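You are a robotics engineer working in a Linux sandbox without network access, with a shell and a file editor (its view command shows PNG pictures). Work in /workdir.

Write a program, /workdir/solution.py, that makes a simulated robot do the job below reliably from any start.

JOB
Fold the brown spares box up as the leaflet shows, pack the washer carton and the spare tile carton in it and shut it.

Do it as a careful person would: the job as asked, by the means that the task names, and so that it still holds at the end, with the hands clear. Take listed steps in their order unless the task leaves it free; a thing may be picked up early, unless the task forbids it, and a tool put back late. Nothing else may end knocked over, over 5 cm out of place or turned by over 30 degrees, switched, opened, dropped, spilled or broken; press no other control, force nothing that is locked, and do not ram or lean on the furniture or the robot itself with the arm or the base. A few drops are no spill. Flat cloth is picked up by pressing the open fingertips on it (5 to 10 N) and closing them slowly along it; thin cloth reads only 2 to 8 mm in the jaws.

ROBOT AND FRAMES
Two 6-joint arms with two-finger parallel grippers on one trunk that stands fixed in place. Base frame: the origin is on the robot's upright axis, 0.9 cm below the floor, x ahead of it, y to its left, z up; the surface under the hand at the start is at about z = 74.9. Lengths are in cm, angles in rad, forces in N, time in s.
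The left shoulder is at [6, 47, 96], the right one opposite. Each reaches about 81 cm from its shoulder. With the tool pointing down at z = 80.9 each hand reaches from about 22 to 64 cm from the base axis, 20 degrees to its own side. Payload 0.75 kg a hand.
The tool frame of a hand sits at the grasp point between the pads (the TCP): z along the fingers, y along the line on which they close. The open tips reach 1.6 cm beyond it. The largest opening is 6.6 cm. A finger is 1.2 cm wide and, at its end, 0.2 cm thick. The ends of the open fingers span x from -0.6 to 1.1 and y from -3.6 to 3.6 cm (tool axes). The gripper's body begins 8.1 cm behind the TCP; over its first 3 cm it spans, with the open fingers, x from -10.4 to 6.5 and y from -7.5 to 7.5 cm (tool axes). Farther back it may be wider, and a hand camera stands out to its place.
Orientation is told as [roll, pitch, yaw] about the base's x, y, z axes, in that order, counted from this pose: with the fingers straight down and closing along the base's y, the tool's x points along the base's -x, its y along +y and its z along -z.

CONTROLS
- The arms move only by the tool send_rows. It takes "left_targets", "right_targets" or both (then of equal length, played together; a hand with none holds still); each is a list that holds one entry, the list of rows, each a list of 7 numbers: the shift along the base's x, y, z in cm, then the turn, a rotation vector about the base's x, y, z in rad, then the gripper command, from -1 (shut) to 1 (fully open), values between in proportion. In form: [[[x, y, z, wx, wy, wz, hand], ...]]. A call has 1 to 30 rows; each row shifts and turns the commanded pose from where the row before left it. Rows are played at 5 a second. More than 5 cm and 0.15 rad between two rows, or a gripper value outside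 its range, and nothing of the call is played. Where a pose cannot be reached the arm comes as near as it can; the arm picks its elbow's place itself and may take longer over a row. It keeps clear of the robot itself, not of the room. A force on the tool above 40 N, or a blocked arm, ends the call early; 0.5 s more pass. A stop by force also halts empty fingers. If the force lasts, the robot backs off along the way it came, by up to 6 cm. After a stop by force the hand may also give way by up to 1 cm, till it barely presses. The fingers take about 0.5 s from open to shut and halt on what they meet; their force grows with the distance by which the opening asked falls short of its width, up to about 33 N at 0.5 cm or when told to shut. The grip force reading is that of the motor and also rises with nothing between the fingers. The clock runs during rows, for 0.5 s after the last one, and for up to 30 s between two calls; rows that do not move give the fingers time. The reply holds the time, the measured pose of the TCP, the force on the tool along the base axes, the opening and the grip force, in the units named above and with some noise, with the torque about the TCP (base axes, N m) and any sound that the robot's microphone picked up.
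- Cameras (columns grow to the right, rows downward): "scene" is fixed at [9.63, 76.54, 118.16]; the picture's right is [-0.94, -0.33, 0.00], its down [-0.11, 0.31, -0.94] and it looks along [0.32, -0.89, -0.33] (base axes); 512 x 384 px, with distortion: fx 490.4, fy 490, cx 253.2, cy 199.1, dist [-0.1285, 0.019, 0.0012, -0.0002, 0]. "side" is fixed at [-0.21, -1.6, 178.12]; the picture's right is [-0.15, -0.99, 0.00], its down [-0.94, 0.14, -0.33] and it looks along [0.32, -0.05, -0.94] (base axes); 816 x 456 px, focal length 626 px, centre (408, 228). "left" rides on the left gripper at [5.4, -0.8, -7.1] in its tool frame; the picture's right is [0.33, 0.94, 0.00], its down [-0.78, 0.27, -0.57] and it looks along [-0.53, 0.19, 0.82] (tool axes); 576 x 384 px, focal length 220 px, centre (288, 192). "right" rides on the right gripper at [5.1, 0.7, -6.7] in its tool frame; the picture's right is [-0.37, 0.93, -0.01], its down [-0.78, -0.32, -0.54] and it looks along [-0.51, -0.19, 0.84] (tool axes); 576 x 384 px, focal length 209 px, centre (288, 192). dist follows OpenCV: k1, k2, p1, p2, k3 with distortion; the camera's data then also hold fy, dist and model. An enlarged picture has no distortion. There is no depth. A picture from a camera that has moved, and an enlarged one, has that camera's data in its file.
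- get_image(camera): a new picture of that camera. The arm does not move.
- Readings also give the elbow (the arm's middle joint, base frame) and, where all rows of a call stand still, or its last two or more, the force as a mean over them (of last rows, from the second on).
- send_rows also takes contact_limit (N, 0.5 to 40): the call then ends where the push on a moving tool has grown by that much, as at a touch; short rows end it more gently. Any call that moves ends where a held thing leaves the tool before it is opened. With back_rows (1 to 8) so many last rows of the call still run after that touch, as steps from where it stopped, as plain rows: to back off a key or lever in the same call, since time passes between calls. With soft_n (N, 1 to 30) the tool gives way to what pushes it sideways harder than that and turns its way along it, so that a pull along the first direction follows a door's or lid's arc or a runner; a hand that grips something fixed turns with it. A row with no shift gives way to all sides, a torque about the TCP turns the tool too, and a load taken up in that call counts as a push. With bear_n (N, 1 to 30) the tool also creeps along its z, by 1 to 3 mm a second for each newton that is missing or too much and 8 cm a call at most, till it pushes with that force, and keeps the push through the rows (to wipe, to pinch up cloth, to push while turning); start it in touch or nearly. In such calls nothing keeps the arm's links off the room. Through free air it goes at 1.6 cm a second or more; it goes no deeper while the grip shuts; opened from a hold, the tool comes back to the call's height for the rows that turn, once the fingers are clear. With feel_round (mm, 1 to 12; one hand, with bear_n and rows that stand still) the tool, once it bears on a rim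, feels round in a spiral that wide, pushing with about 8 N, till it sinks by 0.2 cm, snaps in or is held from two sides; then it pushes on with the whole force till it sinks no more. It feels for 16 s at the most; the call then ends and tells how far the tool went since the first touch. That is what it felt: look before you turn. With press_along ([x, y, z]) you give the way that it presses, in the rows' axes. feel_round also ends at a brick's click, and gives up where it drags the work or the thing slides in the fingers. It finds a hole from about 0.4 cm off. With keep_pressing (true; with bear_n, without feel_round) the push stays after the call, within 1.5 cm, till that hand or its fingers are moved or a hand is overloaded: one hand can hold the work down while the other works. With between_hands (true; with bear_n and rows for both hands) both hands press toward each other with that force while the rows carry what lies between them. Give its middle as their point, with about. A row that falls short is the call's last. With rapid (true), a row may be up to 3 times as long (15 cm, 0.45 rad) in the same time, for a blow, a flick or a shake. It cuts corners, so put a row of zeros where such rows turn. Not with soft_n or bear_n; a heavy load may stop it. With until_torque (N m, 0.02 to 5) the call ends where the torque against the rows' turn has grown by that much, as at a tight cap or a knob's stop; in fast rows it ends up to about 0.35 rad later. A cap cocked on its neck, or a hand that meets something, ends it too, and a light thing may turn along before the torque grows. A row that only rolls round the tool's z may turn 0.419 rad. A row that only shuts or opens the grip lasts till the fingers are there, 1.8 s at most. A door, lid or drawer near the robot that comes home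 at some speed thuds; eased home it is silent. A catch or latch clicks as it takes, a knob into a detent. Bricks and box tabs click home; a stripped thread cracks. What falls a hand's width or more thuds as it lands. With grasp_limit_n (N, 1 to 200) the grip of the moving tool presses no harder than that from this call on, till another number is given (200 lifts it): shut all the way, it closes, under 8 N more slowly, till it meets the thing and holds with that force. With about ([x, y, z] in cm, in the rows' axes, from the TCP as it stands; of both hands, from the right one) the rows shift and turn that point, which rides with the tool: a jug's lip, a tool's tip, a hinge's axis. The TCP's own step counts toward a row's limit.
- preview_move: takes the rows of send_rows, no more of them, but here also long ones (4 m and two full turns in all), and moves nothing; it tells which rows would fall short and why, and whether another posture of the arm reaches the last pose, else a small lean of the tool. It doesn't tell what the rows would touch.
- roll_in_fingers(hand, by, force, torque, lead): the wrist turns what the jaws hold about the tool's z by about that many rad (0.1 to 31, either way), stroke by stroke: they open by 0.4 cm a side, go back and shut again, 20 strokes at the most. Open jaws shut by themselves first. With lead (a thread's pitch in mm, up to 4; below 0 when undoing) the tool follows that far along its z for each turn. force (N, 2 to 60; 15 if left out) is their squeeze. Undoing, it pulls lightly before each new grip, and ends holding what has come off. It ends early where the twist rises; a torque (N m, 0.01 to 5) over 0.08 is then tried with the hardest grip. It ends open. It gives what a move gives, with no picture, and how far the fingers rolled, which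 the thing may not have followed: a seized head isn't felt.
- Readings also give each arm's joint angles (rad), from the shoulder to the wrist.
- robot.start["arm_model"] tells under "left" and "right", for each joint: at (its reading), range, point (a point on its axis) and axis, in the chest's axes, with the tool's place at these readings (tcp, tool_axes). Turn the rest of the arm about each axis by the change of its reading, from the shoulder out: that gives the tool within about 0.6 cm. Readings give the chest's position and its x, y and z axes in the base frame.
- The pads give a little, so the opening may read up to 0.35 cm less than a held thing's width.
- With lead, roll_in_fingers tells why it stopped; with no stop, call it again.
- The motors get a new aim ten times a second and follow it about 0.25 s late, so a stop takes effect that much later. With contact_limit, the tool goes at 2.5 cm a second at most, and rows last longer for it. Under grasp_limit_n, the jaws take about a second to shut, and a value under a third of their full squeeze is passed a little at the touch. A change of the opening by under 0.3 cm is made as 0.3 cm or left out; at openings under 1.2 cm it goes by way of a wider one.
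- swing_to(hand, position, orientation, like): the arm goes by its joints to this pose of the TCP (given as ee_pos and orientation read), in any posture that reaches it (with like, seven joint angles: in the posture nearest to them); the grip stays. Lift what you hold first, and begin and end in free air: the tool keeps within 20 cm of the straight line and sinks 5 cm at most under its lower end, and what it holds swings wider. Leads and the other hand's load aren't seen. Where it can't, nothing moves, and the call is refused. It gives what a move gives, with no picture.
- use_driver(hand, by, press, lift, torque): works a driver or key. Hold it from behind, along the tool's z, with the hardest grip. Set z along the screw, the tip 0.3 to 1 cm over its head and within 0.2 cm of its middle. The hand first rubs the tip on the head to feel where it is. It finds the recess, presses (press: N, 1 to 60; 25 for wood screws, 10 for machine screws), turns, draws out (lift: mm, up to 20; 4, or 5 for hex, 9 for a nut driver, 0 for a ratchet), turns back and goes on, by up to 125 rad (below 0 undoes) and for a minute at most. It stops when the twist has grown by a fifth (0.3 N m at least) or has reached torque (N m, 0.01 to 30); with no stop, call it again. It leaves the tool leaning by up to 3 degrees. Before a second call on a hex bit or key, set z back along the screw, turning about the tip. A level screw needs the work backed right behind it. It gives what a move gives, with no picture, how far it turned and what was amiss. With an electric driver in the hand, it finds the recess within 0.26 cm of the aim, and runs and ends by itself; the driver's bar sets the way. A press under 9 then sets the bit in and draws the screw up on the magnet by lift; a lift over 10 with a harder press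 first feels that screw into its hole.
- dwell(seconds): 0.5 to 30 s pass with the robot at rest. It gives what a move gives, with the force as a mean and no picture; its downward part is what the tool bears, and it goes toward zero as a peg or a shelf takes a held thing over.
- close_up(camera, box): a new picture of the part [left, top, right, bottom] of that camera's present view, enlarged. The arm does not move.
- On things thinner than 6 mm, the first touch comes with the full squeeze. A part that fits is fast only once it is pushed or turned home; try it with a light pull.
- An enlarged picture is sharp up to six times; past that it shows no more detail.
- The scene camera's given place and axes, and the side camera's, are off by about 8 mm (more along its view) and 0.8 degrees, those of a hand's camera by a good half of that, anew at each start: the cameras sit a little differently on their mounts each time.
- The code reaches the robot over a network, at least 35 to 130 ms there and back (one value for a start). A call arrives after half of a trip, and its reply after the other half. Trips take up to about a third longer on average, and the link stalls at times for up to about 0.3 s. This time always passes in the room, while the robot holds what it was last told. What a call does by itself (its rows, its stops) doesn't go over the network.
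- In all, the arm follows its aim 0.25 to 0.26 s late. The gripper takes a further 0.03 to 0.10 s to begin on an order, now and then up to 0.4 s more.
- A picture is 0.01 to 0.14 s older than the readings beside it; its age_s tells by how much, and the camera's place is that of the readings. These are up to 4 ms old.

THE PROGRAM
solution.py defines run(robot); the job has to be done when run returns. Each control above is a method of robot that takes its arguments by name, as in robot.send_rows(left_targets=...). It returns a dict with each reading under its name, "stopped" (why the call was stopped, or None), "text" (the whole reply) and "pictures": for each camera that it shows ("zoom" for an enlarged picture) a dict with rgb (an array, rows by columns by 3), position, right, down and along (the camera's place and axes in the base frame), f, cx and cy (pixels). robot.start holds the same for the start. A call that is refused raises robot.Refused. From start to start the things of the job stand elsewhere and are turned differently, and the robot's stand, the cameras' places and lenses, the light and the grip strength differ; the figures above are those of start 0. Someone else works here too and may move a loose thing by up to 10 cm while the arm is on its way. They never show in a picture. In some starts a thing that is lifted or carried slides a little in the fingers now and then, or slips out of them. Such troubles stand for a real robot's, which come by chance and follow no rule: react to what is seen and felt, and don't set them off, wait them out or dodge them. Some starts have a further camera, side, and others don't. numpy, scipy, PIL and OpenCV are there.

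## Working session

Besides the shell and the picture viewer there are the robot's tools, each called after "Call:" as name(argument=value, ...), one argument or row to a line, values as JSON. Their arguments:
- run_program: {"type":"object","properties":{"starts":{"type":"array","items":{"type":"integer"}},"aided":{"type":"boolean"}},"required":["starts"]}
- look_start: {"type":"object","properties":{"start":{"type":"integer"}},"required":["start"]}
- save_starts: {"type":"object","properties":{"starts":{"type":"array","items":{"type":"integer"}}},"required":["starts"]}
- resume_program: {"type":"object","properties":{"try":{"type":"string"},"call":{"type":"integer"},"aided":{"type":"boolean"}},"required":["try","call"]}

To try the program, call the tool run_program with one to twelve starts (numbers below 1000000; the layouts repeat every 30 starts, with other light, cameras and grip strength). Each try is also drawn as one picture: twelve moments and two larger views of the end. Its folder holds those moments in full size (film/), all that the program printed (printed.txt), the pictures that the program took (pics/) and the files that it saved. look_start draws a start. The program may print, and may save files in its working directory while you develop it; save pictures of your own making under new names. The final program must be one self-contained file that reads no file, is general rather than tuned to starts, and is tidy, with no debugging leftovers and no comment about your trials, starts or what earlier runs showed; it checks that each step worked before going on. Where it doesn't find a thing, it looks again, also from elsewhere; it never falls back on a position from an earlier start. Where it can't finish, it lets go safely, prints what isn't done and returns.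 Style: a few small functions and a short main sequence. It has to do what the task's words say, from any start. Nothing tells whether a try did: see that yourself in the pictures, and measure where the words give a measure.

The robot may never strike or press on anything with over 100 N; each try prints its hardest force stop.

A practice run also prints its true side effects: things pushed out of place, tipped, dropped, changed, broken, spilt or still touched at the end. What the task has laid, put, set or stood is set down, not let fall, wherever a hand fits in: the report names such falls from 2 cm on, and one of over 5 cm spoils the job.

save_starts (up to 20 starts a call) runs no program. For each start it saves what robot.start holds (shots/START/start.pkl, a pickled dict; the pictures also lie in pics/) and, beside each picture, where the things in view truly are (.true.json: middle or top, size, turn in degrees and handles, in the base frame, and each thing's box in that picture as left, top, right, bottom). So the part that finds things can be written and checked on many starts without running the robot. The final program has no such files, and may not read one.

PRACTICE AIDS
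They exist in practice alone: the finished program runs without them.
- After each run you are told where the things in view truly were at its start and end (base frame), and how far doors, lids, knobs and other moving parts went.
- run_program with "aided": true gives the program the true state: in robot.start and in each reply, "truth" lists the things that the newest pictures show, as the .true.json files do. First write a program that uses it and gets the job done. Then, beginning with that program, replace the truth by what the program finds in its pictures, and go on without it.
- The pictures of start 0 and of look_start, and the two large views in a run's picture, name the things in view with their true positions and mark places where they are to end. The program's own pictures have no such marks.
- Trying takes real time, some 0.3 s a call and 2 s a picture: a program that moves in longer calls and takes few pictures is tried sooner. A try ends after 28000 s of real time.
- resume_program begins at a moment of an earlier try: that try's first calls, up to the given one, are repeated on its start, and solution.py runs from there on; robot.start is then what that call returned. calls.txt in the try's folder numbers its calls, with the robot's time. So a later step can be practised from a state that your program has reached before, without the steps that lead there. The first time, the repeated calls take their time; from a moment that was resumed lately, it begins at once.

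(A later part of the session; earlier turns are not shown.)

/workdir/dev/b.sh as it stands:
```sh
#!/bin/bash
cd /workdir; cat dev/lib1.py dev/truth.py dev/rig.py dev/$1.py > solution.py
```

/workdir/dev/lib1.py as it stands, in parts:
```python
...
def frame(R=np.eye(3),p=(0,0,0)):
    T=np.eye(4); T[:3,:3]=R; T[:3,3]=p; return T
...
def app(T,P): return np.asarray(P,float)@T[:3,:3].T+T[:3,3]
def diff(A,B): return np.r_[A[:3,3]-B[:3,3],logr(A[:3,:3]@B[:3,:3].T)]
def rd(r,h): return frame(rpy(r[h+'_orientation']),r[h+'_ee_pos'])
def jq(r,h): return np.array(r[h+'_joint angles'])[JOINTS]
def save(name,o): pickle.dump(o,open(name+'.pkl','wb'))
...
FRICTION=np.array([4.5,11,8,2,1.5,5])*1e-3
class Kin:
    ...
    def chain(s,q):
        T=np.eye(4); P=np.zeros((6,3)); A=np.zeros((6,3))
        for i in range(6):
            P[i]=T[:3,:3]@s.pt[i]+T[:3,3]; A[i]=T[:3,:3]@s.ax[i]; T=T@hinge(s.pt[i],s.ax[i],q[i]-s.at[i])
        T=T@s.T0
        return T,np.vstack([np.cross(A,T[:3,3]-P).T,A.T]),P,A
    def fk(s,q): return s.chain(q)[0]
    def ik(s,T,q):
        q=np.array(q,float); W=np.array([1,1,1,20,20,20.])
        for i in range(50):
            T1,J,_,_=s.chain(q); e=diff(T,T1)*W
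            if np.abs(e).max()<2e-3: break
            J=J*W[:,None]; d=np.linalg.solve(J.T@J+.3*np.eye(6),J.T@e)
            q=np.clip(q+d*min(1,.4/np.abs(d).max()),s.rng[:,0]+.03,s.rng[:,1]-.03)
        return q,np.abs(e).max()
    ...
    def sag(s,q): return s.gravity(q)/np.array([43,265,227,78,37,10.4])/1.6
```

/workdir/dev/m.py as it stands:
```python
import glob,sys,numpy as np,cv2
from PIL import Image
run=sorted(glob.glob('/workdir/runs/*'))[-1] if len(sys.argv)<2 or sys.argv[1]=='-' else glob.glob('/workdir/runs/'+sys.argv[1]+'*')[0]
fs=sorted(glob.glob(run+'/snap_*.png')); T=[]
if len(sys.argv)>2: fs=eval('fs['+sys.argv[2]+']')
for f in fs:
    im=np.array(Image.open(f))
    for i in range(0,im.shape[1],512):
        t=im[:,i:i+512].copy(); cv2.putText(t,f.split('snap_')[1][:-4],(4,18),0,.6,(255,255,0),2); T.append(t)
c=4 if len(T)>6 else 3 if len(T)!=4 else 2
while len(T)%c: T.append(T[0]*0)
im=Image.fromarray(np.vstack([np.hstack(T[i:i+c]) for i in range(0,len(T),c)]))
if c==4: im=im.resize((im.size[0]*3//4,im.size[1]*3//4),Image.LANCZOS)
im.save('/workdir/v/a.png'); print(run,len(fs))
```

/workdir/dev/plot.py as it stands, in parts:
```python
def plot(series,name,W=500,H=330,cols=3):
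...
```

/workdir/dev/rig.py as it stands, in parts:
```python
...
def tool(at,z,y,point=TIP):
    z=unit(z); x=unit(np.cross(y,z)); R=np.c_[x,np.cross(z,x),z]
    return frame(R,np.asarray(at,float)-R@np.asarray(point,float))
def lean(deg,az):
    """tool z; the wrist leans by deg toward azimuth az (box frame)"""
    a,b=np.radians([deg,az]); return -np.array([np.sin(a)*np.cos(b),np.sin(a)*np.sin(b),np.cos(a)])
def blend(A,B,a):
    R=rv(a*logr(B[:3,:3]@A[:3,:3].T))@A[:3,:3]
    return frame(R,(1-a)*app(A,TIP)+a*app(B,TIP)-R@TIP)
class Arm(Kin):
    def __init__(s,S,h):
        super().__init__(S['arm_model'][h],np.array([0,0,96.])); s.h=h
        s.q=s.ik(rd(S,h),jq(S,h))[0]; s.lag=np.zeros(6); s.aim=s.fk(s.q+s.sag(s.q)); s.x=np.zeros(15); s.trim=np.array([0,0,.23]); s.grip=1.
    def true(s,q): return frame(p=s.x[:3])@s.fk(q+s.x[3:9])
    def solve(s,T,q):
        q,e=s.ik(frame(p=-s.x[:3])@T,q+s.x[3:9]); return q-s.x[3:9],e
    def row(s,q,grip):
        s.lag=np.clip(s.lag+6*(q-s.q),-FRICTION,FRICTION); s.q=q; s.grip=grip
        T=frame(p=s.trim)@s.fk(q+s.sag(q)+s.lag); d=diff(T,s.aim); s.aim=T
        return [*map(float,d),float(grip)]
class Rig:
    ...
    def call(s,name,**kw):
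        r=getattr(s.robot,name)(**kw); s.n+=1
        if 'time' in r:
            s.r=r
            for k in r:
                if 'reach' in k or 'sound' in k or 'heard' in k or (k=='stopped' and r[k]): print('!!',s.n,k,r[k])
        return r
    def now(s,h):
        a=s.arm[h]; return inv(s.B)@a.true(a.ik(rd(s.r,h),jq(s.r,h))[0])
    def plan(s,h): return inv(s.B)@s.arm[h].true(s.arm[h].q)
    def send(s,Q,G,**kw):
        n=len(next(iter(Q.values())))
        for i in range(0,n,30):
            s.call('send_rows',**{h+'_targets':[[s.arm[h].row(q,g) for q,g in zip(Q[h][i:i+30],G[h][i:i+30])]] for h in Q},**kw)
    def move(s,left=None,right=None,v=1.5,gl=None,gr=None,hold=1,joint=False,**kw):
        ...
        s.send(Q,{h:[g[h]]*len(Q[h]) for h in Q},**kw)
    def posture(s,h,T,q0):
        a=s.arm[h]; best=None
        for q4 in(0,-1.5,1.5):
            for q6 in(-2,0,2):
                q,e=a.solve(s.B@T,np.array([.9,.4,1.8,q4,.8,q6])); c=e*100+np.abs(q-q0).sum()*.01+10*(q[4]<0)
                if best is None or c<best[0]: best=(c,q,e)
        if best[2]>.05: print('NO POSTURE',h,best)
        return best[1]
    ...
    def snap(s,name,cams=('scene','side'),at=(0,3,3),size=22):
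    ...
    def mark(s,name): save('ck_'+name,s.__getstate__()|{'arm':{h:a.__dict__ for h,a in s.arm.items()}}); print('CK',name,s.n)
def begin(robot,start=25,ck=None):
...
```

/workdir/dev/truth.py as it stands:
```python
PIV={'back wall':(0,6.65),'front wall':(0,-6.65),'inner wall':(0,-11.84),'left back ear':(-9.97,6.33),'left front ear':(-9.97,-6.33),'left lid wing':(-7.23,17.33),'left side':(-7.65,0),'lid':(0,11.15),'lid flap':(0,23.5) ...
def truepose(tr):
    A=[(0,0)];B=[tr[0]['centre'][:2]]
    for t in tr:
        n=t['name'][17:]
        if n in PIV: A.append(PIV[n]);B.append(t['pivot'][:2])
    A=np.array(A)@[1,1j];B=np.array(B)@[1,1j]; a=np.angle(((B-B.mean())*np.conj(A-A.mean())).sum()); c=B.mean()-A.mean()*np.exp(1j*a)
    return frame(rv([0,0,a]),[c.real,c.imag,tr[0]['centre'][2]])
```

Call:
run_program(
  starts=[25],
  aided=true,
)

```text
start 25: the program ran to its end; ended at 65 s after 35 calls; force stops 0; side effects: spares box is still touched; picture: runs/010_start25/film.png
truly, at the start (base frame, cm): brown spares box middle [33.1, -1.1, 73.2], turned -98.0 degrees; washer carton middle [30.9, 19.5, 74.0], turned 36.0 degrees; brown spares box inside top [33.2, -1.1, 73.3], turned -98.0 degrees; spare tile carton middle [42.1, 13.7, 74.0], turned 139.0 degrees; brown spares box right side middle [31.6, -10.9, 73.2], turned to -0.0 degrees (shut 90.0, open 0.0); brown spares box back wall middle [41.9, -2.4, 73.2], turned to -0.0 degrees (shut 90.0, open 0.0); brown spares box right back ear middle [40.4, -12.1, 73.2], turned to 0.0 degrees (shut 90.0, open 0.0); brown spares box front wall middle [24.2, 0.3, 73.2], turned to -0.0 degrees (shut 90.0, open 0.0); brown spares box right front ear middle [22.5, -9.5, 73.2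], turned to -0.0 degrees (shut 90.0, open 0.0); brown spares box wall top middle [21.7, 0.6, 73.2], turned to -0.0 degrees (shut 90.0, open 0.0); brown spares box left side middle [34.5, 8.8, 73.2], turned to -0.0 degrees (shut 90.0, open 0.0); brown spares box left back ear middle [43.3, 7.4, 73.2], turned to 0.0 degrees (shut 90.0, open 0.0); brown spares box lid middle [50.2, -3.6, 73.2], turned to -0.0 degrees (shut 90.0, open 0.0); brown spares box right lid wing middle [49.2, -12.4, 73.2], turned to 0.0 degrees (shut 90.0, open 0.0); brown spares box inner wall middle [19.2, 1.0, 73.2], turned to 0.0 degrees (shut 90.0, open 0.0); leaflet middle [62.8, 29.7, 86.3], turned -92.0 degrees
truly, at the end (base frame, cm): brown spares box middle [33.6, -0.5, 73.2], turned -99.0 degrees; washer carton middle [30.9, 19.5, 74.0], turned 36.0 degrees; brown spares box inside top [33.7, -0.6, 73.3], turned -99.0 degrees; spare tile carton middle [42.2, 14.1, 74.0], turned 142.0 degrees; brown spares box left side middle [35.2, 9.3, 73.2], turned to 0.9 degrees (shut 90.0, open 0.0); brown spares box right side middle [31.9, -10.3, 73.2], turned to 0.0 degrees (shut 90.0, open 0.0); brown spares box left front ear middle [26.1, 10.7, 73.2], turned to 0.0 degrees (shut 90.0, open 0.0); brown spares box left back ear middle [43.9, 7.8, 73.2], turned to 0.5 degrees (shut 90.0, open 0.0); brown spares box right back ear middle [40.7, -11.7, 73.2], turned to 0.0 degrees (shut 90.0, open 0.0); brown spares box right front ear middle [22.9, -8.8, 73.2], turned to 0.0 degrees (shut 90.0, open 0.0); brown spares box back wall middle [42.4, -2.0, 73.2], turned to 0.0 degrees (shut 90.0, open 0.0); brown spares box front wall middle [24.8, 0.9, 73.2], turned to 0.0 degrees (shut 90.0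, open 0.0); brown spares box wall top middle [22.2, 1.3, 73.2], turned to -0.0 degrees (shut 90.0, open 0.0); brown spares box inner wall middle [19.7, 1.8, 73.2], turned to -0.0 degrees (shut 90.0, open 0.0); brown spares box right lid wing middle [49.5, -12.1, 73.2], turned to 0.0 degrees (shut 90.0, open 0.0); brown spares box lid middle [50.7, -3.3, 73.2], turned to -0.0 degrees (shut 90.0, open 0.0)
truly, parts that move: brown spares box right side turns from 90 (shut) to 0 (open) degrees: -0 at the start, -0 to -0 on the way, 0 at the end; brown spares box back wall turns from 90 (shut) to 0 (open) degrees: -0 at the start, -0 to -0 on the way, 0 at the end; brown spares box right back ear turns from 90 (shut) to 0 (open) degrees: 0 at the start, 0 to 0 on the way, 0 at the end; brown spares box front wall turns from 90 (shut) to 0 (open) degrees: -0 at the start, -0 to -0 on the way, 0 at the end; brown spares box right front ear turns from 90 (shut) to 0 (open) degrees: -0 at the start, -0 to -0 on the way, 0 at the end; brown spares box wall top turns from 90 (shut) to 0 (open) degrees: -0 at the start, -0 to -0 on the way, -0 at the end; brown spares box left side turns from 90 (shut) to 0 (open) degrees: -0 at the start, -0 to 1.3 on the way, 0.9 at the end; brown spares box left back ear turns from 90 (shut) to 0 (open) degrees: 0 at the start, 0 to 0.5 on the way, 0.5 at the end
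11 z-0.6 t=20.3 box[-0.5   0.24  0.15] -99.0 0  | l [-13.37   0.11   0.14] e[0.13 0.11 0.14] | r [4.38 0.31 0.56] e[-0.62  0.31  1.16]
[-1.28, 1.56, 1.98] [-4.8, -8.19, 18.14]
CK down 11
12 x-12.6 t=21.8 box[-0.6   0.23  0.15] -99.0 0 LS=0.1 | l [-12.9    0.23   0.03] e[-0.3   0.24  0.03] | r [4.38 0.32 0.56] e[-0.62  0.32  1.16]
13 x-12.2 t=23.0 box[-0.6   0.23  0.15] -99.0 0 LS=0.0 | l [-12.79   0.34   0.01] e[-0.59  0.35  0.01] | r [4.37 0.33 0.55] e[-0.63  0.33  1.15]
14 x-11.8 t=24.2 box[-0.6   0.23  0.15] -99.0 0 LS=0.0 | l [-12.77   0.46   0.03] e[-0.97  0.46  0.03] | r [4.37 0.34 0.55] e[-0.63  0.34  1.15]
15 x-11.4 t=25.4 box[-0.51  0.34  0.15] -99.0 0 LS=0.0 | l [-12.71   0.75   0.02] e[-1.31  0.75  0.02] | r [4.4  0.43 0.53] e[-0.6   0.43  1.13]
18 a8 t=26.9 box[-0.51  0.34  0.15] -99.0 0 LS=1.3 | l [-12.71   0.71   0.13] e[-1.35  0.71 -0.38] | r [4.39 0.43 0.53] e[-0.61  0.43  1.13]
19 a16 t=28.0 box[-0.51  0.34  0.15] -99.0 0 LS=0.9 | l [-11.33  -0.3    0.83] e[-0.03 -0.3  -0.19] | r [4.38 0.42 0.54] e[-0.62  0.42  1.14]
20 a24 t=29.2 box[-0.51  0.34  0.15] -99.0 0 LS=0.9 | l [-11.13  -0.19   1.36] e[ 0.04 -0.19 -0.14] | r [4.38 0.43 0.54] e[-0.62  0.43  1.14]
21 a35 t=30.6 box[-0.51  0.34  0.15] -99.0 0 LS=0.9 | l [-10.93   0.1    2.14] e[-0.05  0.1   0.01] | r [4.37 0.43 0.54] e[-0.63  0.43  1.14]
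22 a45 t=31.9 box[-0.51  0.34  0.15] -99.0 0 LS=0.9 | l [-10.48   0.07   2.65] e[0.04 0.07 0.03] | r [4.37 0.43 0.54] e[-0.63  0.43  1.14]
25 a60 t=33.8 box[-0.51  0.34  0.15] -99.0 0 LS=0.9 LFE=0.0 | l [-9.77  0.25  3.16] e[-0.06  0.25  0.13] | r [4.36 0.44 0.54] e[-0.64  0.44  1.14]
26 back t=35.6 box[-0.51  0.34  0.15] -99.0 0 LS=0.9 | l [-11.12  -0.19   1.09] e[-0.06 -0.19 -0.1 ] | r [4.35 0.44 0.54] e[-0.65  0.44  1.14]
27 dwell t=41.2 box[-0.51  0.34  0.15] -99.0 0 LS=0.9
28 a90 t=44.3 box[-0.51  0.34  0.15] -99.0 0 LS=0.9 LFE=0.0 | l [-8.01  0.1   3.48] e[-0.01  0.11 -0.02] | r [4.34 0.45 0.56] e[-0.66  0.45  1.16]
29 back t=46.7 box[-0.51  0.34  0.15] -99.0 0 LS=0.9 | l [-11.11  -0.04   1.09] e[-0.05 -0.04 -0.11] | r [4.32 0.46 0.56] e[-0.68  0.46  1.16]
30 dwell t=52.3 box[-0.61  0.33  0.15] -99.0 0 LS=0.9
31 a110 t=56.3 box[-0.62  0.43  0.15] -99.0 0 LS=0.9 LFE=0.0 | l [-6.74  0.18  3.37] e[0.04 0.18 0.09] | r [4.31 0.47 0.56] e[-0.69  0.47  1.16]
32 back t=59.0 box[-0.62  0.43  0.15] -99.0 0 LS=0.9 | l [-10.99   0.     1.21] e[0.07 0.   0.01] | r [4.3  0.47 0.56] e[-0.7   0.47  1.16]
33 dwell t=64.6 box[-0.62  0.43  0.15] -99.0 0 LS=0.9
```

```bash
cd /workdir; python3 dev/m.py; head -18 $(ls -d runs/* | tail -1)/printed.txt
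```

```text
/workdir/runs/010_start25 3
[ 0.67  0.46  1.96  0.87  0.57 -0.16] [0.88 0.48 1.93 0.75 0.4  1.93]
3 a t=10.0 box[0.04 0.02 0.15] -98.0 0  | l [-13.51  -0.08   1.15] e[-0.01 -0.08  0.15] | r [ 5.17 -0.1   1.12] e[ 0.17 -0.1   0.12]
6 b t=12.4 box[0.04 0.02 0.15] -98.0 0  | l [-13.43   0.08   1.  ] e[ 0.07  0.08 -0.  ] | r [4.86 0.13 1.11] e[-0.14  0.13  0.11]
7 z0.6 t=14.0 box[0.04 0.02 0.15] -98.0 0  | l [-13.44   0.02   0.65] e[0.06 0.02 0.05] | r [4.89 0.06 0.74] e[-0.11  0.06  0.14]
[-1.73, 1.54, 2.03] [-1.1, -1.27, 2.05]
8 z0.3 t=15.6 box[-0.06  0.01  0.15] -99.0 0  | l [-13.41   0.04   0.31] e[0.09 0.04 0.01] | r [4.85 0.11 0.56] e[-0.15  0.11  0.26]
[-2.0, 1.87, 2.22] [-2.08, -3.28, 5.76]
9 z0 t=17.1 box[-0.17  0.09  0.15] -99.0 0  | l [-13.37   0.11   0.14] e[0.13 0.11 0.14] | r [4.74 0.17 0.56] e[-0.26  0.17  0.56]
[-1.17, 1.25, 1.97] [-3.31, -4.88, 10.14]
10 z-0.3 t=18.7 box[-0.48  0.15  0.15] -99.0 0  | l [-13.37   0.11   0.14] e[0.13 0.11 0.14] | r [4.48 0.3  0.57] e[-0.52  0.3   0.87]
[-1.25, 1.48, 1.87] [-3.46, -6.43, 14.44]
11 z-0.6 t=20.3 box[-0.5   0.24  0.15] -99.0 0  | l [-13.37   0.11   0.14] e[0.13 0.11 0.14] | r [4.38 0.31 0.56] e[-0.62  0.31  1.16]
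[-1.28, 1.56, 1.98] [-4.8, -8.19, 18.14]
CK down 11
12 x-12.6 t=21.8 box[-0.6   0.23  0.15] -99.0 0 LS=0.1 | l [-12.9    0.23   0.03] e[-0.3   0.24  0.03] | r [4.38 0.32 0.56] e[-0.62  0.32  1.16]
13 x-12.2 t=23.0 box[-0.6   0.23  0.15] -99.0 0 LS=0.0 | l [-12.79   0.34   0.01] e[-0.59  0.35  0.01] | r [4.37 0.33 0.55] e[-0.63  0.33  1.15]
14 x-11.8 t=24.2 box[-0.6   0.23  0.15] -99.0 0 LS=0.0 | l [-12.77   0.46   0.03] e[-0.97  0.46  0.03] | r [4.37 0.34 0.55] e[-0.63  0.34  1.15]
15 x-11.4 t=25.4 box[-0.51  0.34  0.15] -99.0 0 LS=0.0 | l [-12.71   0.75   0.02] e[-1.31  0.75  0.02] | r [4.4  0.43 0.53] e[-0.6   0.43  1.13]
```

View /workdir/v/a.png

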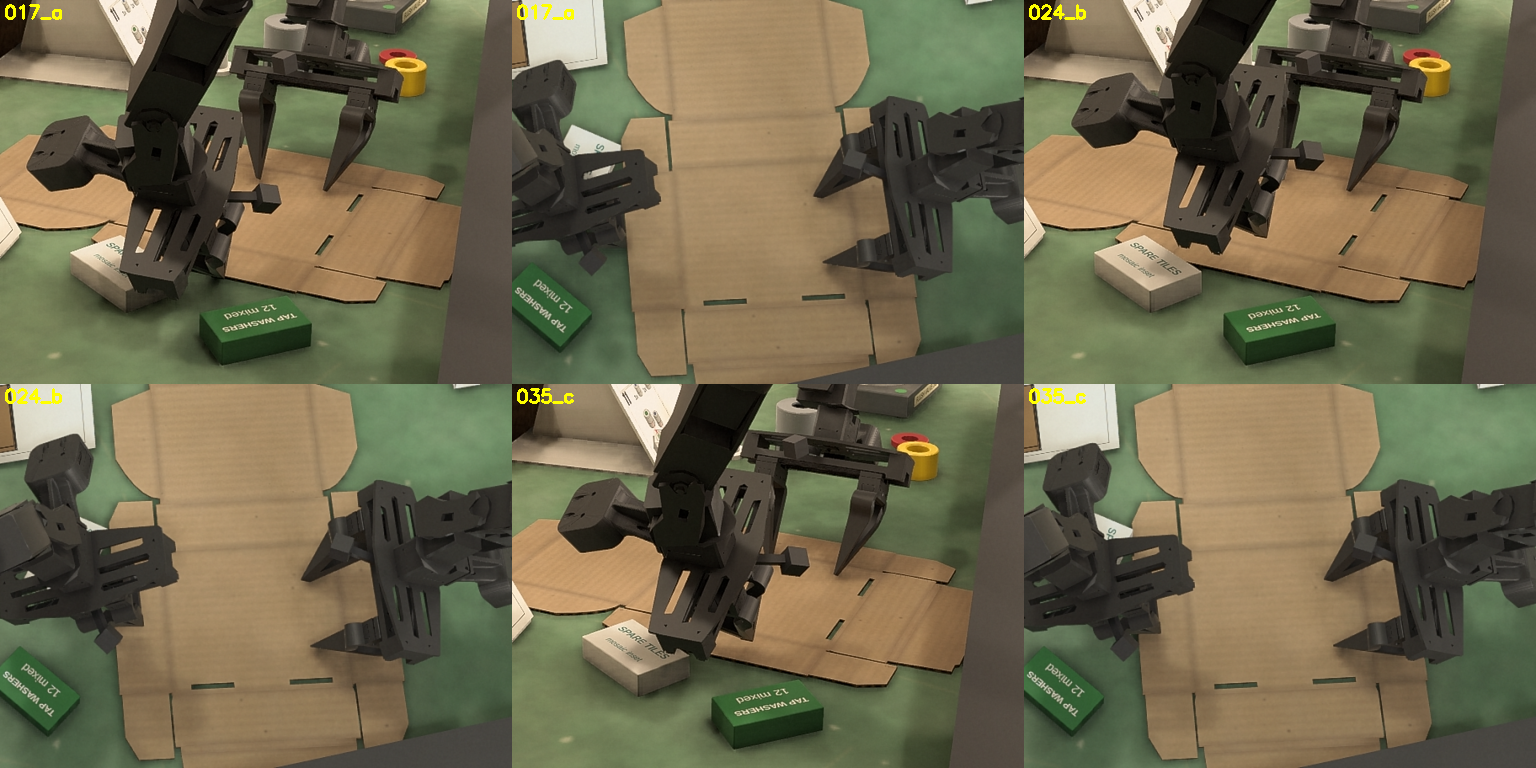

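```bash
cd /workdir; cat > dev/e5.py <<'E'
def run(robot):
    g=begin(robot)
    L=lambda x,z,t=30,y=-2: tool([x,y,z],lean(t,180),-X,[.25,3.35,1.6])
    R=lambda x,z: tool([x,0,z],lean(20,0),Y)
    def rep(tag):
        g.rep(tag,'left side',hands=()); print('    ',app(g.now('left'),[.25,3.35,1.6]),g.B[:3,:3].T@g.r['left_ft_force'])
    g.move(L(-13.5,6),R(6,6),joint=True,gl=6.6,gr=6)
    g.move(L(-13.,1),R(6,1)); g.move(L(-13,-.2),R(6.2,-.2),v=.3); rep('down')
    g.mark('down')
    for x in(-12,-11.2): g.move(L(x,-.15),v=.3); rep(f'x{x}')
    for z in(0,.15,.3,.45,.6,.8,1.2): g.move(L(-11.2,z),v=.3); rep(f'z{z}')
    g.snap('a',('scene','left'),at=(-12,0,1),size=8)
    arc=lambda a,r: L(-7.65-r*np.cos(np.radians(a))-.15*np.sin(np.radians(a)),r*np.sin(np.radians(a)),30+a*.2)
    for a in(30,60,90,110):
        g.move([arc(b,3.5) for b in range(20,a+1,5)],v=.5); g.rep(f'a{a}','left side','left front ear',hands=())
        g.move([arc(b,3.5) for b in range(a,15,-10)],v=.8); g.rep(f'back','left side',hands=())
        g.call('dwell',seconds=5); g.rep('dwell','left side',hands=())
    g.snap('c')
E
dev/b.sh e5
```

```text
(no output)
```

Call:
run_program(
  starts=[25],
  aided=true,
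)

```text
start 25: the program ran to its end; ended at 64 s after 29 calls; force stops 0; side effects: spares box is still touched; picture: runs/011_start25/film.png
truly, at the start (base frame, cm): brown spares box middle [33.1, -1.1, 73.2], turned -98.0 degrees; washer carton middle [30.9, 19.5, 74.0], turned 36.0 degrees; brown spares box inside top [33.2, -1.1, 73.3], turned -98.0 degrees; spare tile carton middle [42.1, 13.7, 74.0], turned 139.0 degrees; brown spares box right side middle [31.6, -10.9, 73.2], turned to -0.0 degrees (shut 90.0, open 0.0); brown spares box back wall middle [41.9, -2.4, 73.2], turned to -0.0 degrees (shut 90.0, open 0.0); brown spares box right back ear middle [40.4, -12.1, 73.2], turned to 0.0 degrees (shut 90.0, open 0.0); brown spares box front wall middle [24.2, 0.3, 73.2], turned to -0.0 degrees (shut 90.0, open 0.0); brown spares box right front ear middle [22.5, -9.5, 73.2], turned to -0.0 degrees (shut 90.0, open 0.0); brown spares box wall top middle [21.7, 0.6, 73.2], turned to -0.0 degrees (shut 90.0, open 0.0); brown spares box left side middle [34.5, 8.8, 73.2], turned to -0.0 degrees (shut 90.0, open 0.0); brown spares box left back ear middle [43.3, 7.4, 73.2], turned to 0.0 degrees (shut 90.0, open 0.0); brown spares box lid middle [50.2, -3.6, 73.2], turned to -0.0 degrees (shut 90.0, open 0.0); brown spares box right lid wing middle [49.2, -12.4, 73.2], turned to 0.0 degrees (shut 90.0, open 0.0); brown spares box inner wall middle [19.2, 1.0, 73.2], turned to 0.0 degrees (shut 90.0, open 0.0); leaflet middle [62.8, 29.7, 86.3], turned -92.0 degrees
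truly, at the end (base frame, cm): brown spares box middle [33.3, -0.9, 73.2], turned -99.0 degrees; washer carton middle [30.9, 19.5, 74.0], turned 36.0 degrees; brown spares box inside top [33.5, -1.0, 73.3], turned -99.0 degrees; spare tile carton middle [42.2, 13.8, 74.0], turned 140.0 degrees; brown spares box right side middle [31.8, -10.7, 73.2], turned to 0.5 degrees (shut 90.0, open 0.0); brown spares box left side middle [34.8, 8.9, 73.2], turned to 0.5 degrees (shut 90.0, open 0.0); brown spares box left front ear middle [25.7, 10.2, 73.2], turned to -0.0 degrees (shut 90.0, open 0.0); brown spares box right front ear middle [22.8, -9.4, 73.2], turned to 0.0 degrees (shut 90.0, open 0.0); brown spares box right back ear middle [40.6, -12.0, 73.2], turned to 0.0 degrees (shut 90.0, open 0.0); brown spares box front wall middle [24.5, 0.4, 73.2], turned to 0.0 degrees (shut 90.0, open 0.0); brown spares box back wall middle [42.2, -2.3, 73.2], turned to 0.0 degrees (shut 90.0, open 0.0); brown spares box left back ear middle [43.6, 7.5, 73.2], turned to 0.2 degrees (shut 90.0, open 0.0); brown spares box wall top middle [21.9, 0.8, 73.2], turned to -0.0 degrees (shut 90.0, open 0.0); brown spares box inner wall middle [19.4, 1.2, 73.2], turned to -0.0 degrees (shut 90.0, open 0.0); brown spares box right lid wing middle [49.4, -12.3, 73.2], turned to 0.0 degrees (shut 90.0, open 0.0); brown spares box lid middle [50.5, -3.5, 73.2], turned to -0.0 degrees (shut 90.0, open 0.0)
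truly, parts that move: brown spares box right side turns from 90 (shut) to 0 (open) degrees: -0 at the start, -0 to 0.5 on the way, 0.5 at the end; brown spares box back wall turns from 90 (shut) to 0 (open) degrees: -0 at the start, -0 to 0.2 on the way, 0 at the end; brown spares box right back ear turns from 90 (shut) to 0 (open) degrees: 0 at the start, 0 to 0 on the way, 0 at the end; brown spares box front wall turns from 90 (shut) to 0 (open) degrees: -0 at the start, -0 to -0 on the way, 0 at the end; brown spares box right front ear turns from 90 (shut) to 0 (open) degrees: -0 at the start, -0 to -0 on the way, 0 at the end; brown spares box wall top turns from 90 (shut) to 0 (open) degrees: -0 at the start, -0 to -0 on the way, -0 at the end; brown spares box left side turns from 90 (shut) to 0 (open) degrees: -0 at the start, -0 to 4.5 on the way, 0.5 at the end; brown spares box left back ear turns from 90 (shut) to 0 (open) degrees: 0 at the start, 0 to 0.2 on the way, 0.2 at the end
4 down t=11.2 box[-0.17  0.09  0.15] -99.0 0 LS=0.0
     [-12.95  -2.11   0.05] [-6.32 -3.76  6.4 ]
CK down 4
5 x-12 t=12.8 box[-0.17  0.09  0.15] -99.0 0 LS=0.0
     [-12.7   -1.89   0.03] [-10.66  -7.23  12.3 ]
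6 x-11.2 t=14.1 box[-0.17  0.09  0.15] -99.0 0 LS=-0.0
     [-12.31  -1.62   0.03] [-12.02  -6.93  11.2 ]
7 z0 t=15.1 box[-0.17  0.09  0.15] -99.0 0 LS=0.2
     [-12.31  -1.62   0.06] [-6.21 -0.41 -0.3 ]
8 z0.15 t=16.1 box[-0.09  0.2   0.15] -99.0 0 LS=0.3
     [-12.28  -1.59   0.07] [-6.41  0.27 -0.6 ]
9 z0.3 t=17.0 box[-0.09  0.2   0.15] -99.0 0 LS=0.2
     [-12.29  -1.58   0.06] [-4.96  2.81 -1.8 ]
10 z0.45 t=18.0 box[-0.09  0.2   0.15] -99.0 0 LS=0.2
     [-12.31  -1.77   0.13] [-3.5   1.81 -2.9 ]
11 z0.6 t=19.0 box[-0.09  0.2   0.15] -99.0 0 LS=1.4
     [-12.27  -1.72   0.3 ] [-3.74  2.08 -3.2 ]
12 z0.8 t=19.9 box[-0.09  0.2   0.15] -99.0 0 LS=2.0
     [-12.24  -1.73   0.4 ] [-2.59  3.86 -4.3 ]
13 z1.2 t=21.1 box[-0.09  0.2   0.15] -99.0 1 LS=4.5
     [-12.23  -1.73   0.79] [-2.32  2.69 -4.9 ]
16 a30 t=22.8 box[-0.09  0.2   0.15] -99.0 0 LS=0.5 LFE=-0.0
17 back t=24.0 box[-0.09  0.2   0.15] -99.0 0 LS=0.5
18 dwell t=29.6 box[-0.18  0.19  0.15] -99.0 0 LS=0.5
19 a60 t=32.1 box[-0.18  0.19  0.15] -99.0 0 LS=0.5 LFE=-0.0
20 back t=33.9 box[-0.18  0.19  0.15] -99.0 0 LS=0.5
21 dwell t=39.5 box[-0.18  0.19  0.15] -99.0 0 LS=0.5
22 a90 t=43.2 box[-0.18  0.19  0.15] -99.0 0 LS=0.5 LFE=-0.0
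23 back t=45.6 box[-0.18  0.19  0.15] -99.0 0 LS=0.5
24 dwell t=51.2 box[-0.18  0.19  0.15] -99.0 0 LS=0.5
25 a110 t=55.8 box[-0.18  0.19  0.15] -99.0 0 LS=0.5 LFE=-0.0
26 back t=58.5 box[-0.18  0.19  0.15] -99.0 0 LS=0.5
27 dwell t=64.1 box[-0.18  0.19  0.15] -99.0 0 LS=0.5
```

```bash
cd /workdir; python3 dev/m.py
```

```text
/workdir/runs/011_start25 2
```

View /workdir/v/a.png

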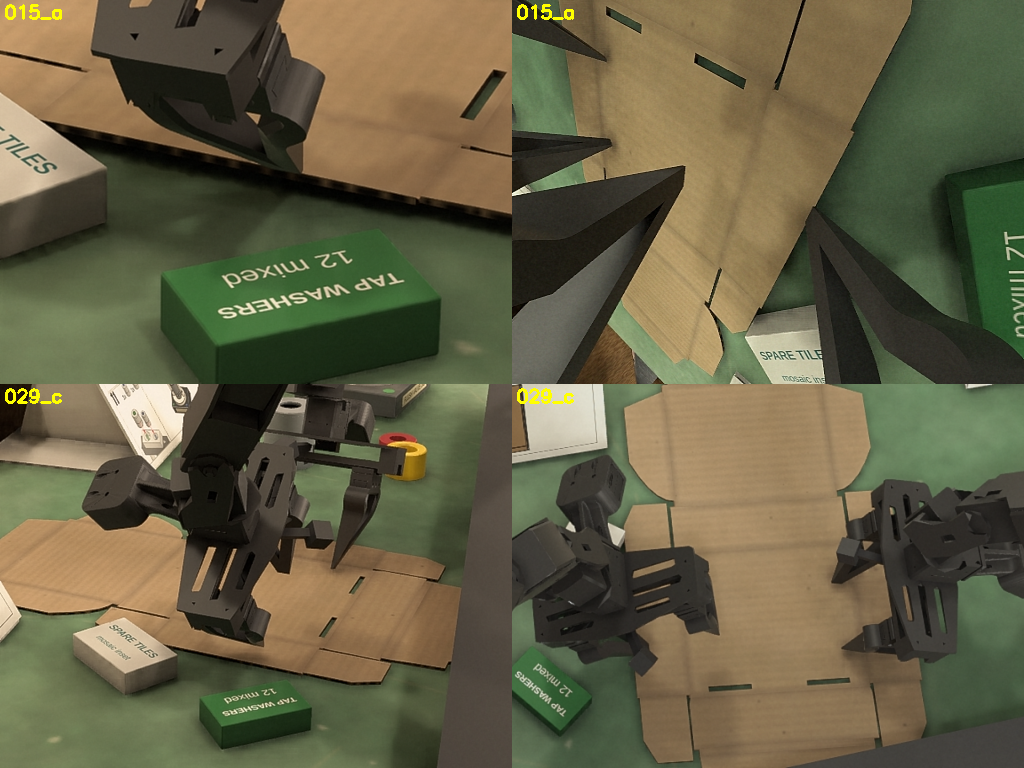

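```bash
cd /workdir; cat > dev/e6.py <<'E'
def run(robot):
    g=begin(robot); out=[]
    for t in(0,25):
        L=lambda p: tool(np.array([-14,-2,0])+p,lean(t,170),-X)
        R=lambda p: tool(np.array([14,0,0])+p,lean(t,0),-X)
        g.move(L([0,0,6]),R([0,0,6]),joint=True,gl=0,gr=0)
        g.move(L([0,0,1]),R([0,0,1]))
        for p in[(0,0,0),(0,0,-.4),(0,0,-.8),(0,0,-1.2),(1,0,-1.2),(0,1,-1.2),(-1,0,-1.2),(0,-1,-1.2),(1,0,-1.2),(1,1,-1.2),(-1,-1,-1.2),(-1,1,-1.2),(1,-1,-1.2),(0,0,-1.2),(0,0,-.6),(0,0,0)]:
            g.move(L(p),R(p),v=.4,hold=3)
            out.append((t,{h:(g.arm[h].aim.copy(),g.arm[h].trim.copy()) for h in HANDS},dict(g.r)))
        g.move(L([0,0,3]),R([0,0,3]))
    save('stiff',(out,robot.start['arm_model']))
E
dev/b.sh e6
```

```text
(no output)
```

Call:
run_program(
  starts=[25],
  aided=true,
)

```text
start 25: the program ran to its end; ended at 77 s after 38 calls; force stops 3, the hardest at 42 N; side effects: none; picture: runs/012_start25/film.png
truly, at the start (base frame, cm): brown spares box middle [33.1, -1.1, 73.2], turned -98.0 degrees; washer carton middle [30.9, 19.5, 74.0], turned 36.0 degrees; brown spares box inside top [33.2, -1.1, 73.3], turned -98.0 degrees; spare tile carton middle [42.1, 13.7, 74.0], turned 139.0 degrees; brown spares box right side middle [31.6, -10.9, 73.2], turned to -0.0 degrees (shut 90.0, open 0.0); brown spares box back wall middle [41.9, -2.4, 73.2], turned to -0.0 degrees (shut 90.0, open 0.0); brown spares box right back ear middle [40.4, -12.1, 73.2], turned to 0.0 degrees (shut 90.0, open 0.0); brown spares box front wall middle [24.2, 0.3, 73.2], turned to -0.0 degrees (shut 90.0, open 0.0); brown spares box right front ear middle [22.5, -9.5, 73.2], turned to -0.0 degrees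 (shut 90.0, open 0.0); brown spares box wall top middle [21.7, 0.6, 73.2], turned to -0.0 degrees (shut 90.0, open 0.0); brown spares box left side middle [34.5, 8.8, 73.2], turned to -0.0 degrees (shut 90.0, open 0.0); brown spares box left back ear middle [43.3, 7.4, 73.2], turned to 0.0 degrees (shut 90.0, open 0.0); brown spares box lid middle [50.2, -3.6, 73.2], turned to -0.0 degrees (shut 90.0, open 0.0); brown spares box right lid wing middle [49.2, -12.4, 73.2], turned to 0.0 degrees (shut 90.0, open 0.0); brown spares box inner wall middle [19.2, 1.0, 73.2], turned to 0.0 degrees (shut 90.0, open 0.0); leaflet middle [62.8, 29.7, 86.3], turned -92.0 degrees
truly, at the end (base frame, cm): brown spares box middle [33.1, -1.1, 73.2], turned -98.0 degrees; washer carton middle [30.5, 20.1, 74.0], turned 35.0 degrees; brown spares box inside top [33.2, -1.1, 73.3], turned -98.0 degrees; spare tile carton middle [42.1, 13.7, 74.0], turned 139.0 degrees; brown spares box right side middle [31.6, -10.9, 73.2], turned to -0.0 degrees (shut 90.0, open 0.0); brown spares box left side middle [34.5, 8.8, 73.2], turned to -0.0 degrees (shut 90.0, open 0.0); brown spares box left front ear middle [25.5, 10.1, 73.2], turned to -0.0 degrees (shut 90.0, open 0.0); brown spares box right front ear middle [22.5, -9.5, 73.2], turned to -0.0 degrees (shut 90.0, open 0.0); brown spares box right back ear middle [40.4, -12.1, 73.2], turned to 0.0 degrees (shut 90.0, open 0.0); brown spares box left back ear middle [43.3, 7.4, 73.2], turned to 0.0 degrees (shut 90.0, open 0.0); yellow float middle [25.5, -32.8, 74.5], turned -76.0 degrees; valve housing middle [38.0, -33.2, 76.2], turned -68.0 degrees; brown spares box front wall middle [24.2, 0.3, 73.2], turned to -0.0 degrees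 (shut 90.0, open 0.0); brown spares box wall top middle [21.7, 0.6, 73.2], turned to -0.0 degrees (shut 90.0, open 0.0); brown spares box back wall middle [41.9, -2.4, 73.2], turned to -0.0 degrees (shut 90.0, open 0.0); brown spares box right lid wing middle [49.2, -12.4, 73.2], turned to 0.0 degrees (shut 90.0, open 0.0)
truly, parts that move: brown spares box right side turns from 90 (shut) to 0 (open) degrees: -0 at the start, -0 to -0 on the way, -0 at the end; brown spares box back wall turns from 90 (shut) to 0 (open) degrees: -0 at the start, -0 to -0 on the way, -0 at the end; brown spares box right back ear turns from 90 (shut) to 0 (open) degrees: 0 at the start, 0 to 0 on the way, 0 at the end; brown spares box front wall turns from 90 (shut) to 0 (open) degrees: -0 at the start, -0 to -0 on the way, -0 at the end; brown spares box right front ear turns from 90 (shut) to 0 (open) degrees: -0 at the start, -0 to -0 on the way, -0 at the end; brown spares box wall top turns from 90 (shut) to 0 (open) degrees: -0 at the start, -0 to -0 on the way, -0 at the end; brown spares box left side turns from 90 (shut) to 0 (open) degrees: -0 at the start, -0 to -0 on the way, -0 at the end; brown spares box left back ear turns from 90 (shut) to 0 (open) degrees: 0 at the start, 0 to 0 on the way, 0 at the end
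!! 7 stopped stopped in row 6 (left hand): the force on the tool passed its limit at 40 N (the readings are from after the stop); the commanded pose is now the measured one
!! 9 stopped stopped in row 4 (right hand): the force on the tool passed its limit at 40 N (the readings are from after the stop); the commanded pose is now the measured one
!! 31 stopped stopped in row 4 (left hand): the force on the tool passed its limit at 42 N (the readings are from after the stop); the commanded pose is now the measured one
```

```bash
cd /workdir; cat > dev/t8.py <<'E'
for f in('lib1','plot'): exec(open(f'dev/{f}.py').read())
import glob
out,am=pickle.load(open(sorted(glob.glob('runs/*/stiff.pkl'))[-1],'rb')); D={}
for h in HANDS:
    K=Kin(am[h],np.array([0,0,96]))
    for t,c,r in out:
        q=K.ik(rd(r,h),jq(r,h))[0]; qc=K.ik(frame(p=-c[h][1])@c[h][0],q)[0]; J=K.chain(q)[1]
        F=np.array(r.get(h+'_mean force',r[h+'_ft_force']))
        D.setdefault((h,t),[]).append((qc-q-K.sag(q),-J.T@np.r_[F/100,r[h+'_torque']],np.r_[F,rd(r,h)[:3,3]]))
D={k:np.array(v) for k,v in D.items()}
for k,v in D.items(): print(k,[round(np.polyfit(v[:,0,j],v[:,1,j],1)[0]) for j in range(5)])
print(D['left',0][:,2])
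plot([(f'j{j}',[(v[:,0,j]*1000,v[:,1,j],1) for v in D.values()]) for j in range(5)],'v/a.png',H=260)
E
python3 dev/t8.py
```

```text
('left', 0) [63, 113, 55, 48, 5]
('left', 25) [57, -10, 17, -1, 3]
('right', 0) [12, -52, 23, 3, -20]
('right', 25) [45, 44, 43, -2, 23]
[[ -0.46   1.29   1.56  32.94  12.67  74.82]
 [ -3.52   5.19   7.68  32.89  12.74  74.54]
 [ -6.39   9.01  16.2   32.92  12.74  74.51]
 [ -8.42  11.14  22.82  32.94  12.74  74.5 ]
 [-12.73  21.35  30.38  33.05  12.82  74.56]
 [ -2.36   2.02   0.59  34.17  13.72  74.58]
 [ -2.6    2.8    1.5   33.65  14.35  74.89]
 [ -0.35   0.96   0.76  32.42  13.32  74.87]
 [-11.4   15.62  17.87  32.66  12.89  74.51]
 [-10.47   8.35  11.72  33.36  11.98  74.54]
 [  3.11  -4.53   0.15  32.78  13.92  74.57]
 [-14.17   8.92  15.06  33.06  13.7   74.53]
 [  0.52   7.72  12.81  33.04  13.59  74.5 ]
 [ -3.48   5.04  10.93  33.07  13.62  74.51]
 [  0.75  -1.25  -2.51  33.05  13.66  74.58]
 [ -0.04  -0.36  -2.63  33.06  13.65  75.15]]
```

View /workdir/v/a.png

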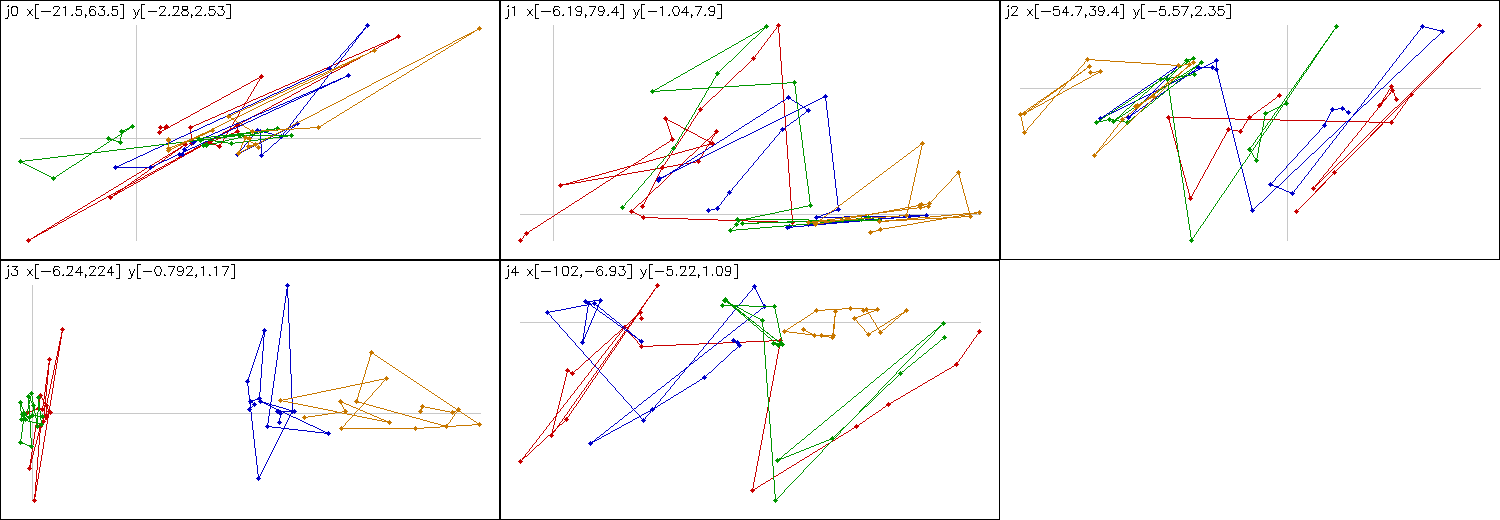

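```bash
cd /workdir; cat > dev/t8.py <<'E'
for f in('lib1','plot'): exec(open(f'dev/{f}.py').read())
import glob
out,am=pickle.load(open(sorted(glob.glob('runs/*/stiff.pkl'))[-1],'rb')); D={}
for h in HANDS:
    K=Kin(am[h],np.array([0,0,96])); seg=0; dp=np.zeros(3); dR=np.eye(3)
    for t,c,r in out:
        A=frame(p=-c[h][1])@c[h][0]
        if r['stopped']: seg+=1; dp=rd(r,h)[:3,3]-A[:3,3]; dR=A[:3,:3].T@rd(r,h)[:3,:3]
        A=frame(A[:3,:3]@dR,A[:3,3]+dp)
        q=K.ik(rd(r,h),jq(r,h))[0]; qc=K.ik(A,q)[0]; J=K.chain(q)[1]
        F=np.array(r.get(h+'_mean force',r[h+'_ft_force']))
        D.setdefault((h,t,seg),[]).append((qc-q,-J.T@np.r_[F/100,r[h+'_torque']],np.r_[F,diff(rd(r,h),A)[:3]]))
D={k:np.array(v) for k,v in D.items() if len(v)>3}
for k,v in D.items(): print(k,[round(np.polyfit(v[:,0,j],v[:,1,j],1)[0]) for j in range(6)],np.ptp(v[:,1],axis=0))
print(D['right',0,2][:,2]); print(D['right',25,3][:,2])
E
python3 dev/t8.py
```

```text
('left', 0, 0) [70, 296, 133, 4, 103, -26] [0.13 6.16 1.31 0.03 2.78 0.06]
('left', 0, 2) [67, 109, 181, 67, 162, 1] [4.56 5.07 6.88 1.55 5.18 0.07]
('left', 25, 2) [66, 136, 182, 56, 124, 5] [3.2  4.71 6.77 1.76 4.6  0.18]
('left', 25, 3) [37, 16, 92, -14, -21, 3] [0.71 0.76 2.13 0.29 1.22 0.14]
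('right', 0, 0) [65, 289, 265, -21, 109, -1] [0.36 7.53 2.1  0.18 3.6  0.04]
('right', 0, 2) [17, 9, 125, 7, -100, 9] [0.38 1.05 2.35 0.3  1.37 0.18]
('right', 25, 2) [56, 54, 168, -4, -26, 1] [2.81 3.37 3.44 0.69 0.85 0.07]
('right', 25, 3) [53, 54, 154, 8, 16, 2] [2.25 2.48 2.7  0.46 0.72 0.13]
[[ 0.4   0.4   0.8   0.    0.    0.  ]
 [ 2.4   2.57 -2.36  0.09 -0.42 -0.46]
 [ 2.1   3.05 -2.37 -0.28 -0.08 -0.44]
 [-2.5  -2.41  1.1  -0.43 -0.04  0.25]
 [-1.67 -3.02  1.45  0.13 -0.37  0.22]
 [-2.53 -2.51  1.25 -0.3   0.02  0.09]
 [ 2.83  2.16 -2.63  0.13 -0.27 -0.37]
 [-2.57 -2.36  1.25 -0.35  0.03  0.18]
 [ 0.97  1.6  -2.82 -0.46 -0.08 -0.65]
 [ 1.04  1.86 -2.14 -0.38 -0.02 -0.47]]
[[ 2.5   1.   -0.1   0.    0.    0.  ]
 [-0.91 -9.25  8.72  0.56 -1.07 -0.06]
 [-2.22 -1.65  1.25 -0.54  0.04  0.08]
 [ 1.94  1.9  -2.33 -0.14 -0.09 -0.39]
 [-2.18 -1.75  1.71 -0.52  0.01  0.13]
 [ 1.74  2.07 -3.18 -0.37  0.14 -0.36]
 [ 1.71  2.31 -3.5  -0.43  0.1  -0.46]]
```

```bash
cd /workdir; python3 - <<'E'
s=open('dev/rig.py').read()
s=s.replace("""    def row(s,q,grip):
        s.lag=np.clip(s.lag+6*(q-s.q),-FRICTION,FRICTION); s.q=q; s.grip=grip
        T=frame(p=s.trim)@s.fk(q+s.sag(q)+s.lag)""","""    def row(s,q,grip,F):
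        bend=s.chain(q)[1][:3].T@F/100/np.array([67,290,190,65,110,15])
        s.lag=np.clip(s.lag+4*(q-s.q)+bend-s.bend,-FRICTION,FRICTION); s.q=q; s.grip=grip; s.bend=bend; s.F=F
        T=frame(p=s.trim)@s.fk(q+s.sag(q)+s.lag+bend)""")
s=s.replace("s.grip=1.\n","s.grip=1.; s.bend=np.zeros(6); s.F=np.zeros(3)\n")
a=s.index("    def send(s"); b=s.index("    def posture")
s=s[:a]+'''    def send(s,Q,**kw):
        n=len(next(iter(Q.values())))
        for i in range(0,n,30):
            r=s.call('send_rows',**{h+'_targets':[[s.arm[h].row(*q) for q in Q[h][i:i+30]]] for h in Q},**kw)
            if r['stopped']:
                for h in Q:
                    a=s.arm[h]; a.aim=rd(r,h); a.q=a.ik(a.aim,jq(r,h))[0]; a.F=np.zeros(3); a.bend=np.zeros(6); a.lag=np.zeros(6); a.aim=frame(p=a.trim)@a.fk(a.q+a.sag(a.q))
                return
    def move(s,left=None,right=None,v=1.5,gl=None,gr=None,hold=1,joint=False,**kw):
        """waypoint: T or (T,F) or (T,F,opening)"""
        W={h:w if isinstance(w,list) else [w] for h,w in zip(HANDS,(left,right)) if w is not None}
        m=max([len(w) for w in W.values()]+[1]); Rb=s.B[:3,:3]
        for h,x in zip(HANDS,(gl,gr)):
            a=s.arm[h]
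            if x is not None and h not in W: W[h]=[(s.plan(h),Rb.T@a.F)]
            if h not in W: continue
            g=a.grip if x is None else x/3.3-1; o=[(s.plan(h),a.F,g)]
            for w in W[h]+[W[h][-1]]*(m-len(W[h])):
                if isinstance(w,np.ndarray): w=(w,np.zeros(3))
                o.append((w[0],Rb@w[1],w[2]/3.3-1 if len(w)>2 else o[-1][2]))
            W[h]=o
        Q={h:[(s.arm[h].q,)] for h in W}
        for k in range(m):
            if joint:
                E={h:s.posture(h,W[h][k+1][0],Q[h][-1][0]) for h in W}; n=int(max(np.abs(E[h]-Q[h][-1][0])@[2,2,1.5,1,1,1] for h in W)/.12)+2
                for h in W: Q[h]+=[(q,W[h][k+1][2],np.zeros(3)) for q in np.linspace(Q[h][-1][0],E[h],n+1)[1:]]
                continue
            n=int(max(max(np.linalg.norm(d[:3])/v,np.linalg.norm(d[3:])/.09,np.linalg.norm(f)/5) for d,f in[(diff(W[h][k+1][0],W[h][k][0]),W[h][k+1][1]-W[h][k][1]) for h in W]))+1
            for h in W:
                (A,Fa,ga),(B,Fb,gb)=W[h][k:k+2]
                for a in np.arange(1,n+1)/n:
                    q,e=s.arm[h].solve(s.B@blend(A,B,a),Q[h][-1][0])
                    if e>.05 or np.abs(q-Q[h][-1][0]).max()>.5: print('IK',h,round(e,2),q)
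                    Q[h].append((q,ga+(gb-ga)*a,Fa+(Fb-Fa)*a))
        s.send({h:Q[h][1:]+[Q[h][-1]]*hold for h in Q},**kw)
'''+s[b:]
open('dev/rig.py','w').write(s)
E
cat > dev/e5.py <<'E'
def run(robot):
    g=begin(robot)
    L=lambda x,z,t=30,y=-2: tool([x,y,z],lean(t,180),-X,[.25,3.35,1.6])
    R=lambda x,z: tool([x,-1,z],lean(25,0),Y)
    def rep(tag):
        g.rep(tag+f" {app(g.now('left'),[.25,3.35,1.6])} {g.B[:3,:3].T@g.r['left_ft_force']}",'left side',hands=())
    g.move(L(-13.5,6),R(3,6),joint=True,gl=6.6,gr=6)
    g.move(L(-13.,1),R(3,1.2)); g.move([L(-12.6,.1),(L(-12.6,.1),-2*Z)],[R(3,.55),(R(3,.55),-15*Z)],v=.3); rep('down'); print(g.r['right_ft_force'])
    g.mark('down')
    def arc(a,r,f):
        c,s=np.cos(np.radians(a)),np.sin(np.radians(a))
        return L(-7.65-r*c-.05*s,.1+r*s,30+a*.2),f*np.array([c,0,-s])
    g.move(arc(0,4.5,8),v=.3); rep('push')
    for a in(5,10,15,20,30,40): g.move(arc(a,4.5,8),v=.3); rep(f'a{a}')
    g.snap('a',('scene','left'),at=(-12,0,1),size=10)
    g.move([arc(40,4.5,0),arc(40,5.5,0),arc(2,5.5,0)]); rep('free')
    g.move(arc(2,4,0)); rep('under')
    for a in(60,90,120):
        g.move([arc(b,3.7,0) for b in range(20,a+1,5)],v=.5); rep(f'a{a}')
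        g.move([arc(b,3.7,0) for b in range(a,15,-10)],v=.8); g.rep(f'back','left side',hands=())
        g.call('dwell',seconds=10); g.rep('dwell','left side',hands=())
    g.snap('c')
E
dev/b.sh e5
```

```text
(no output)
```

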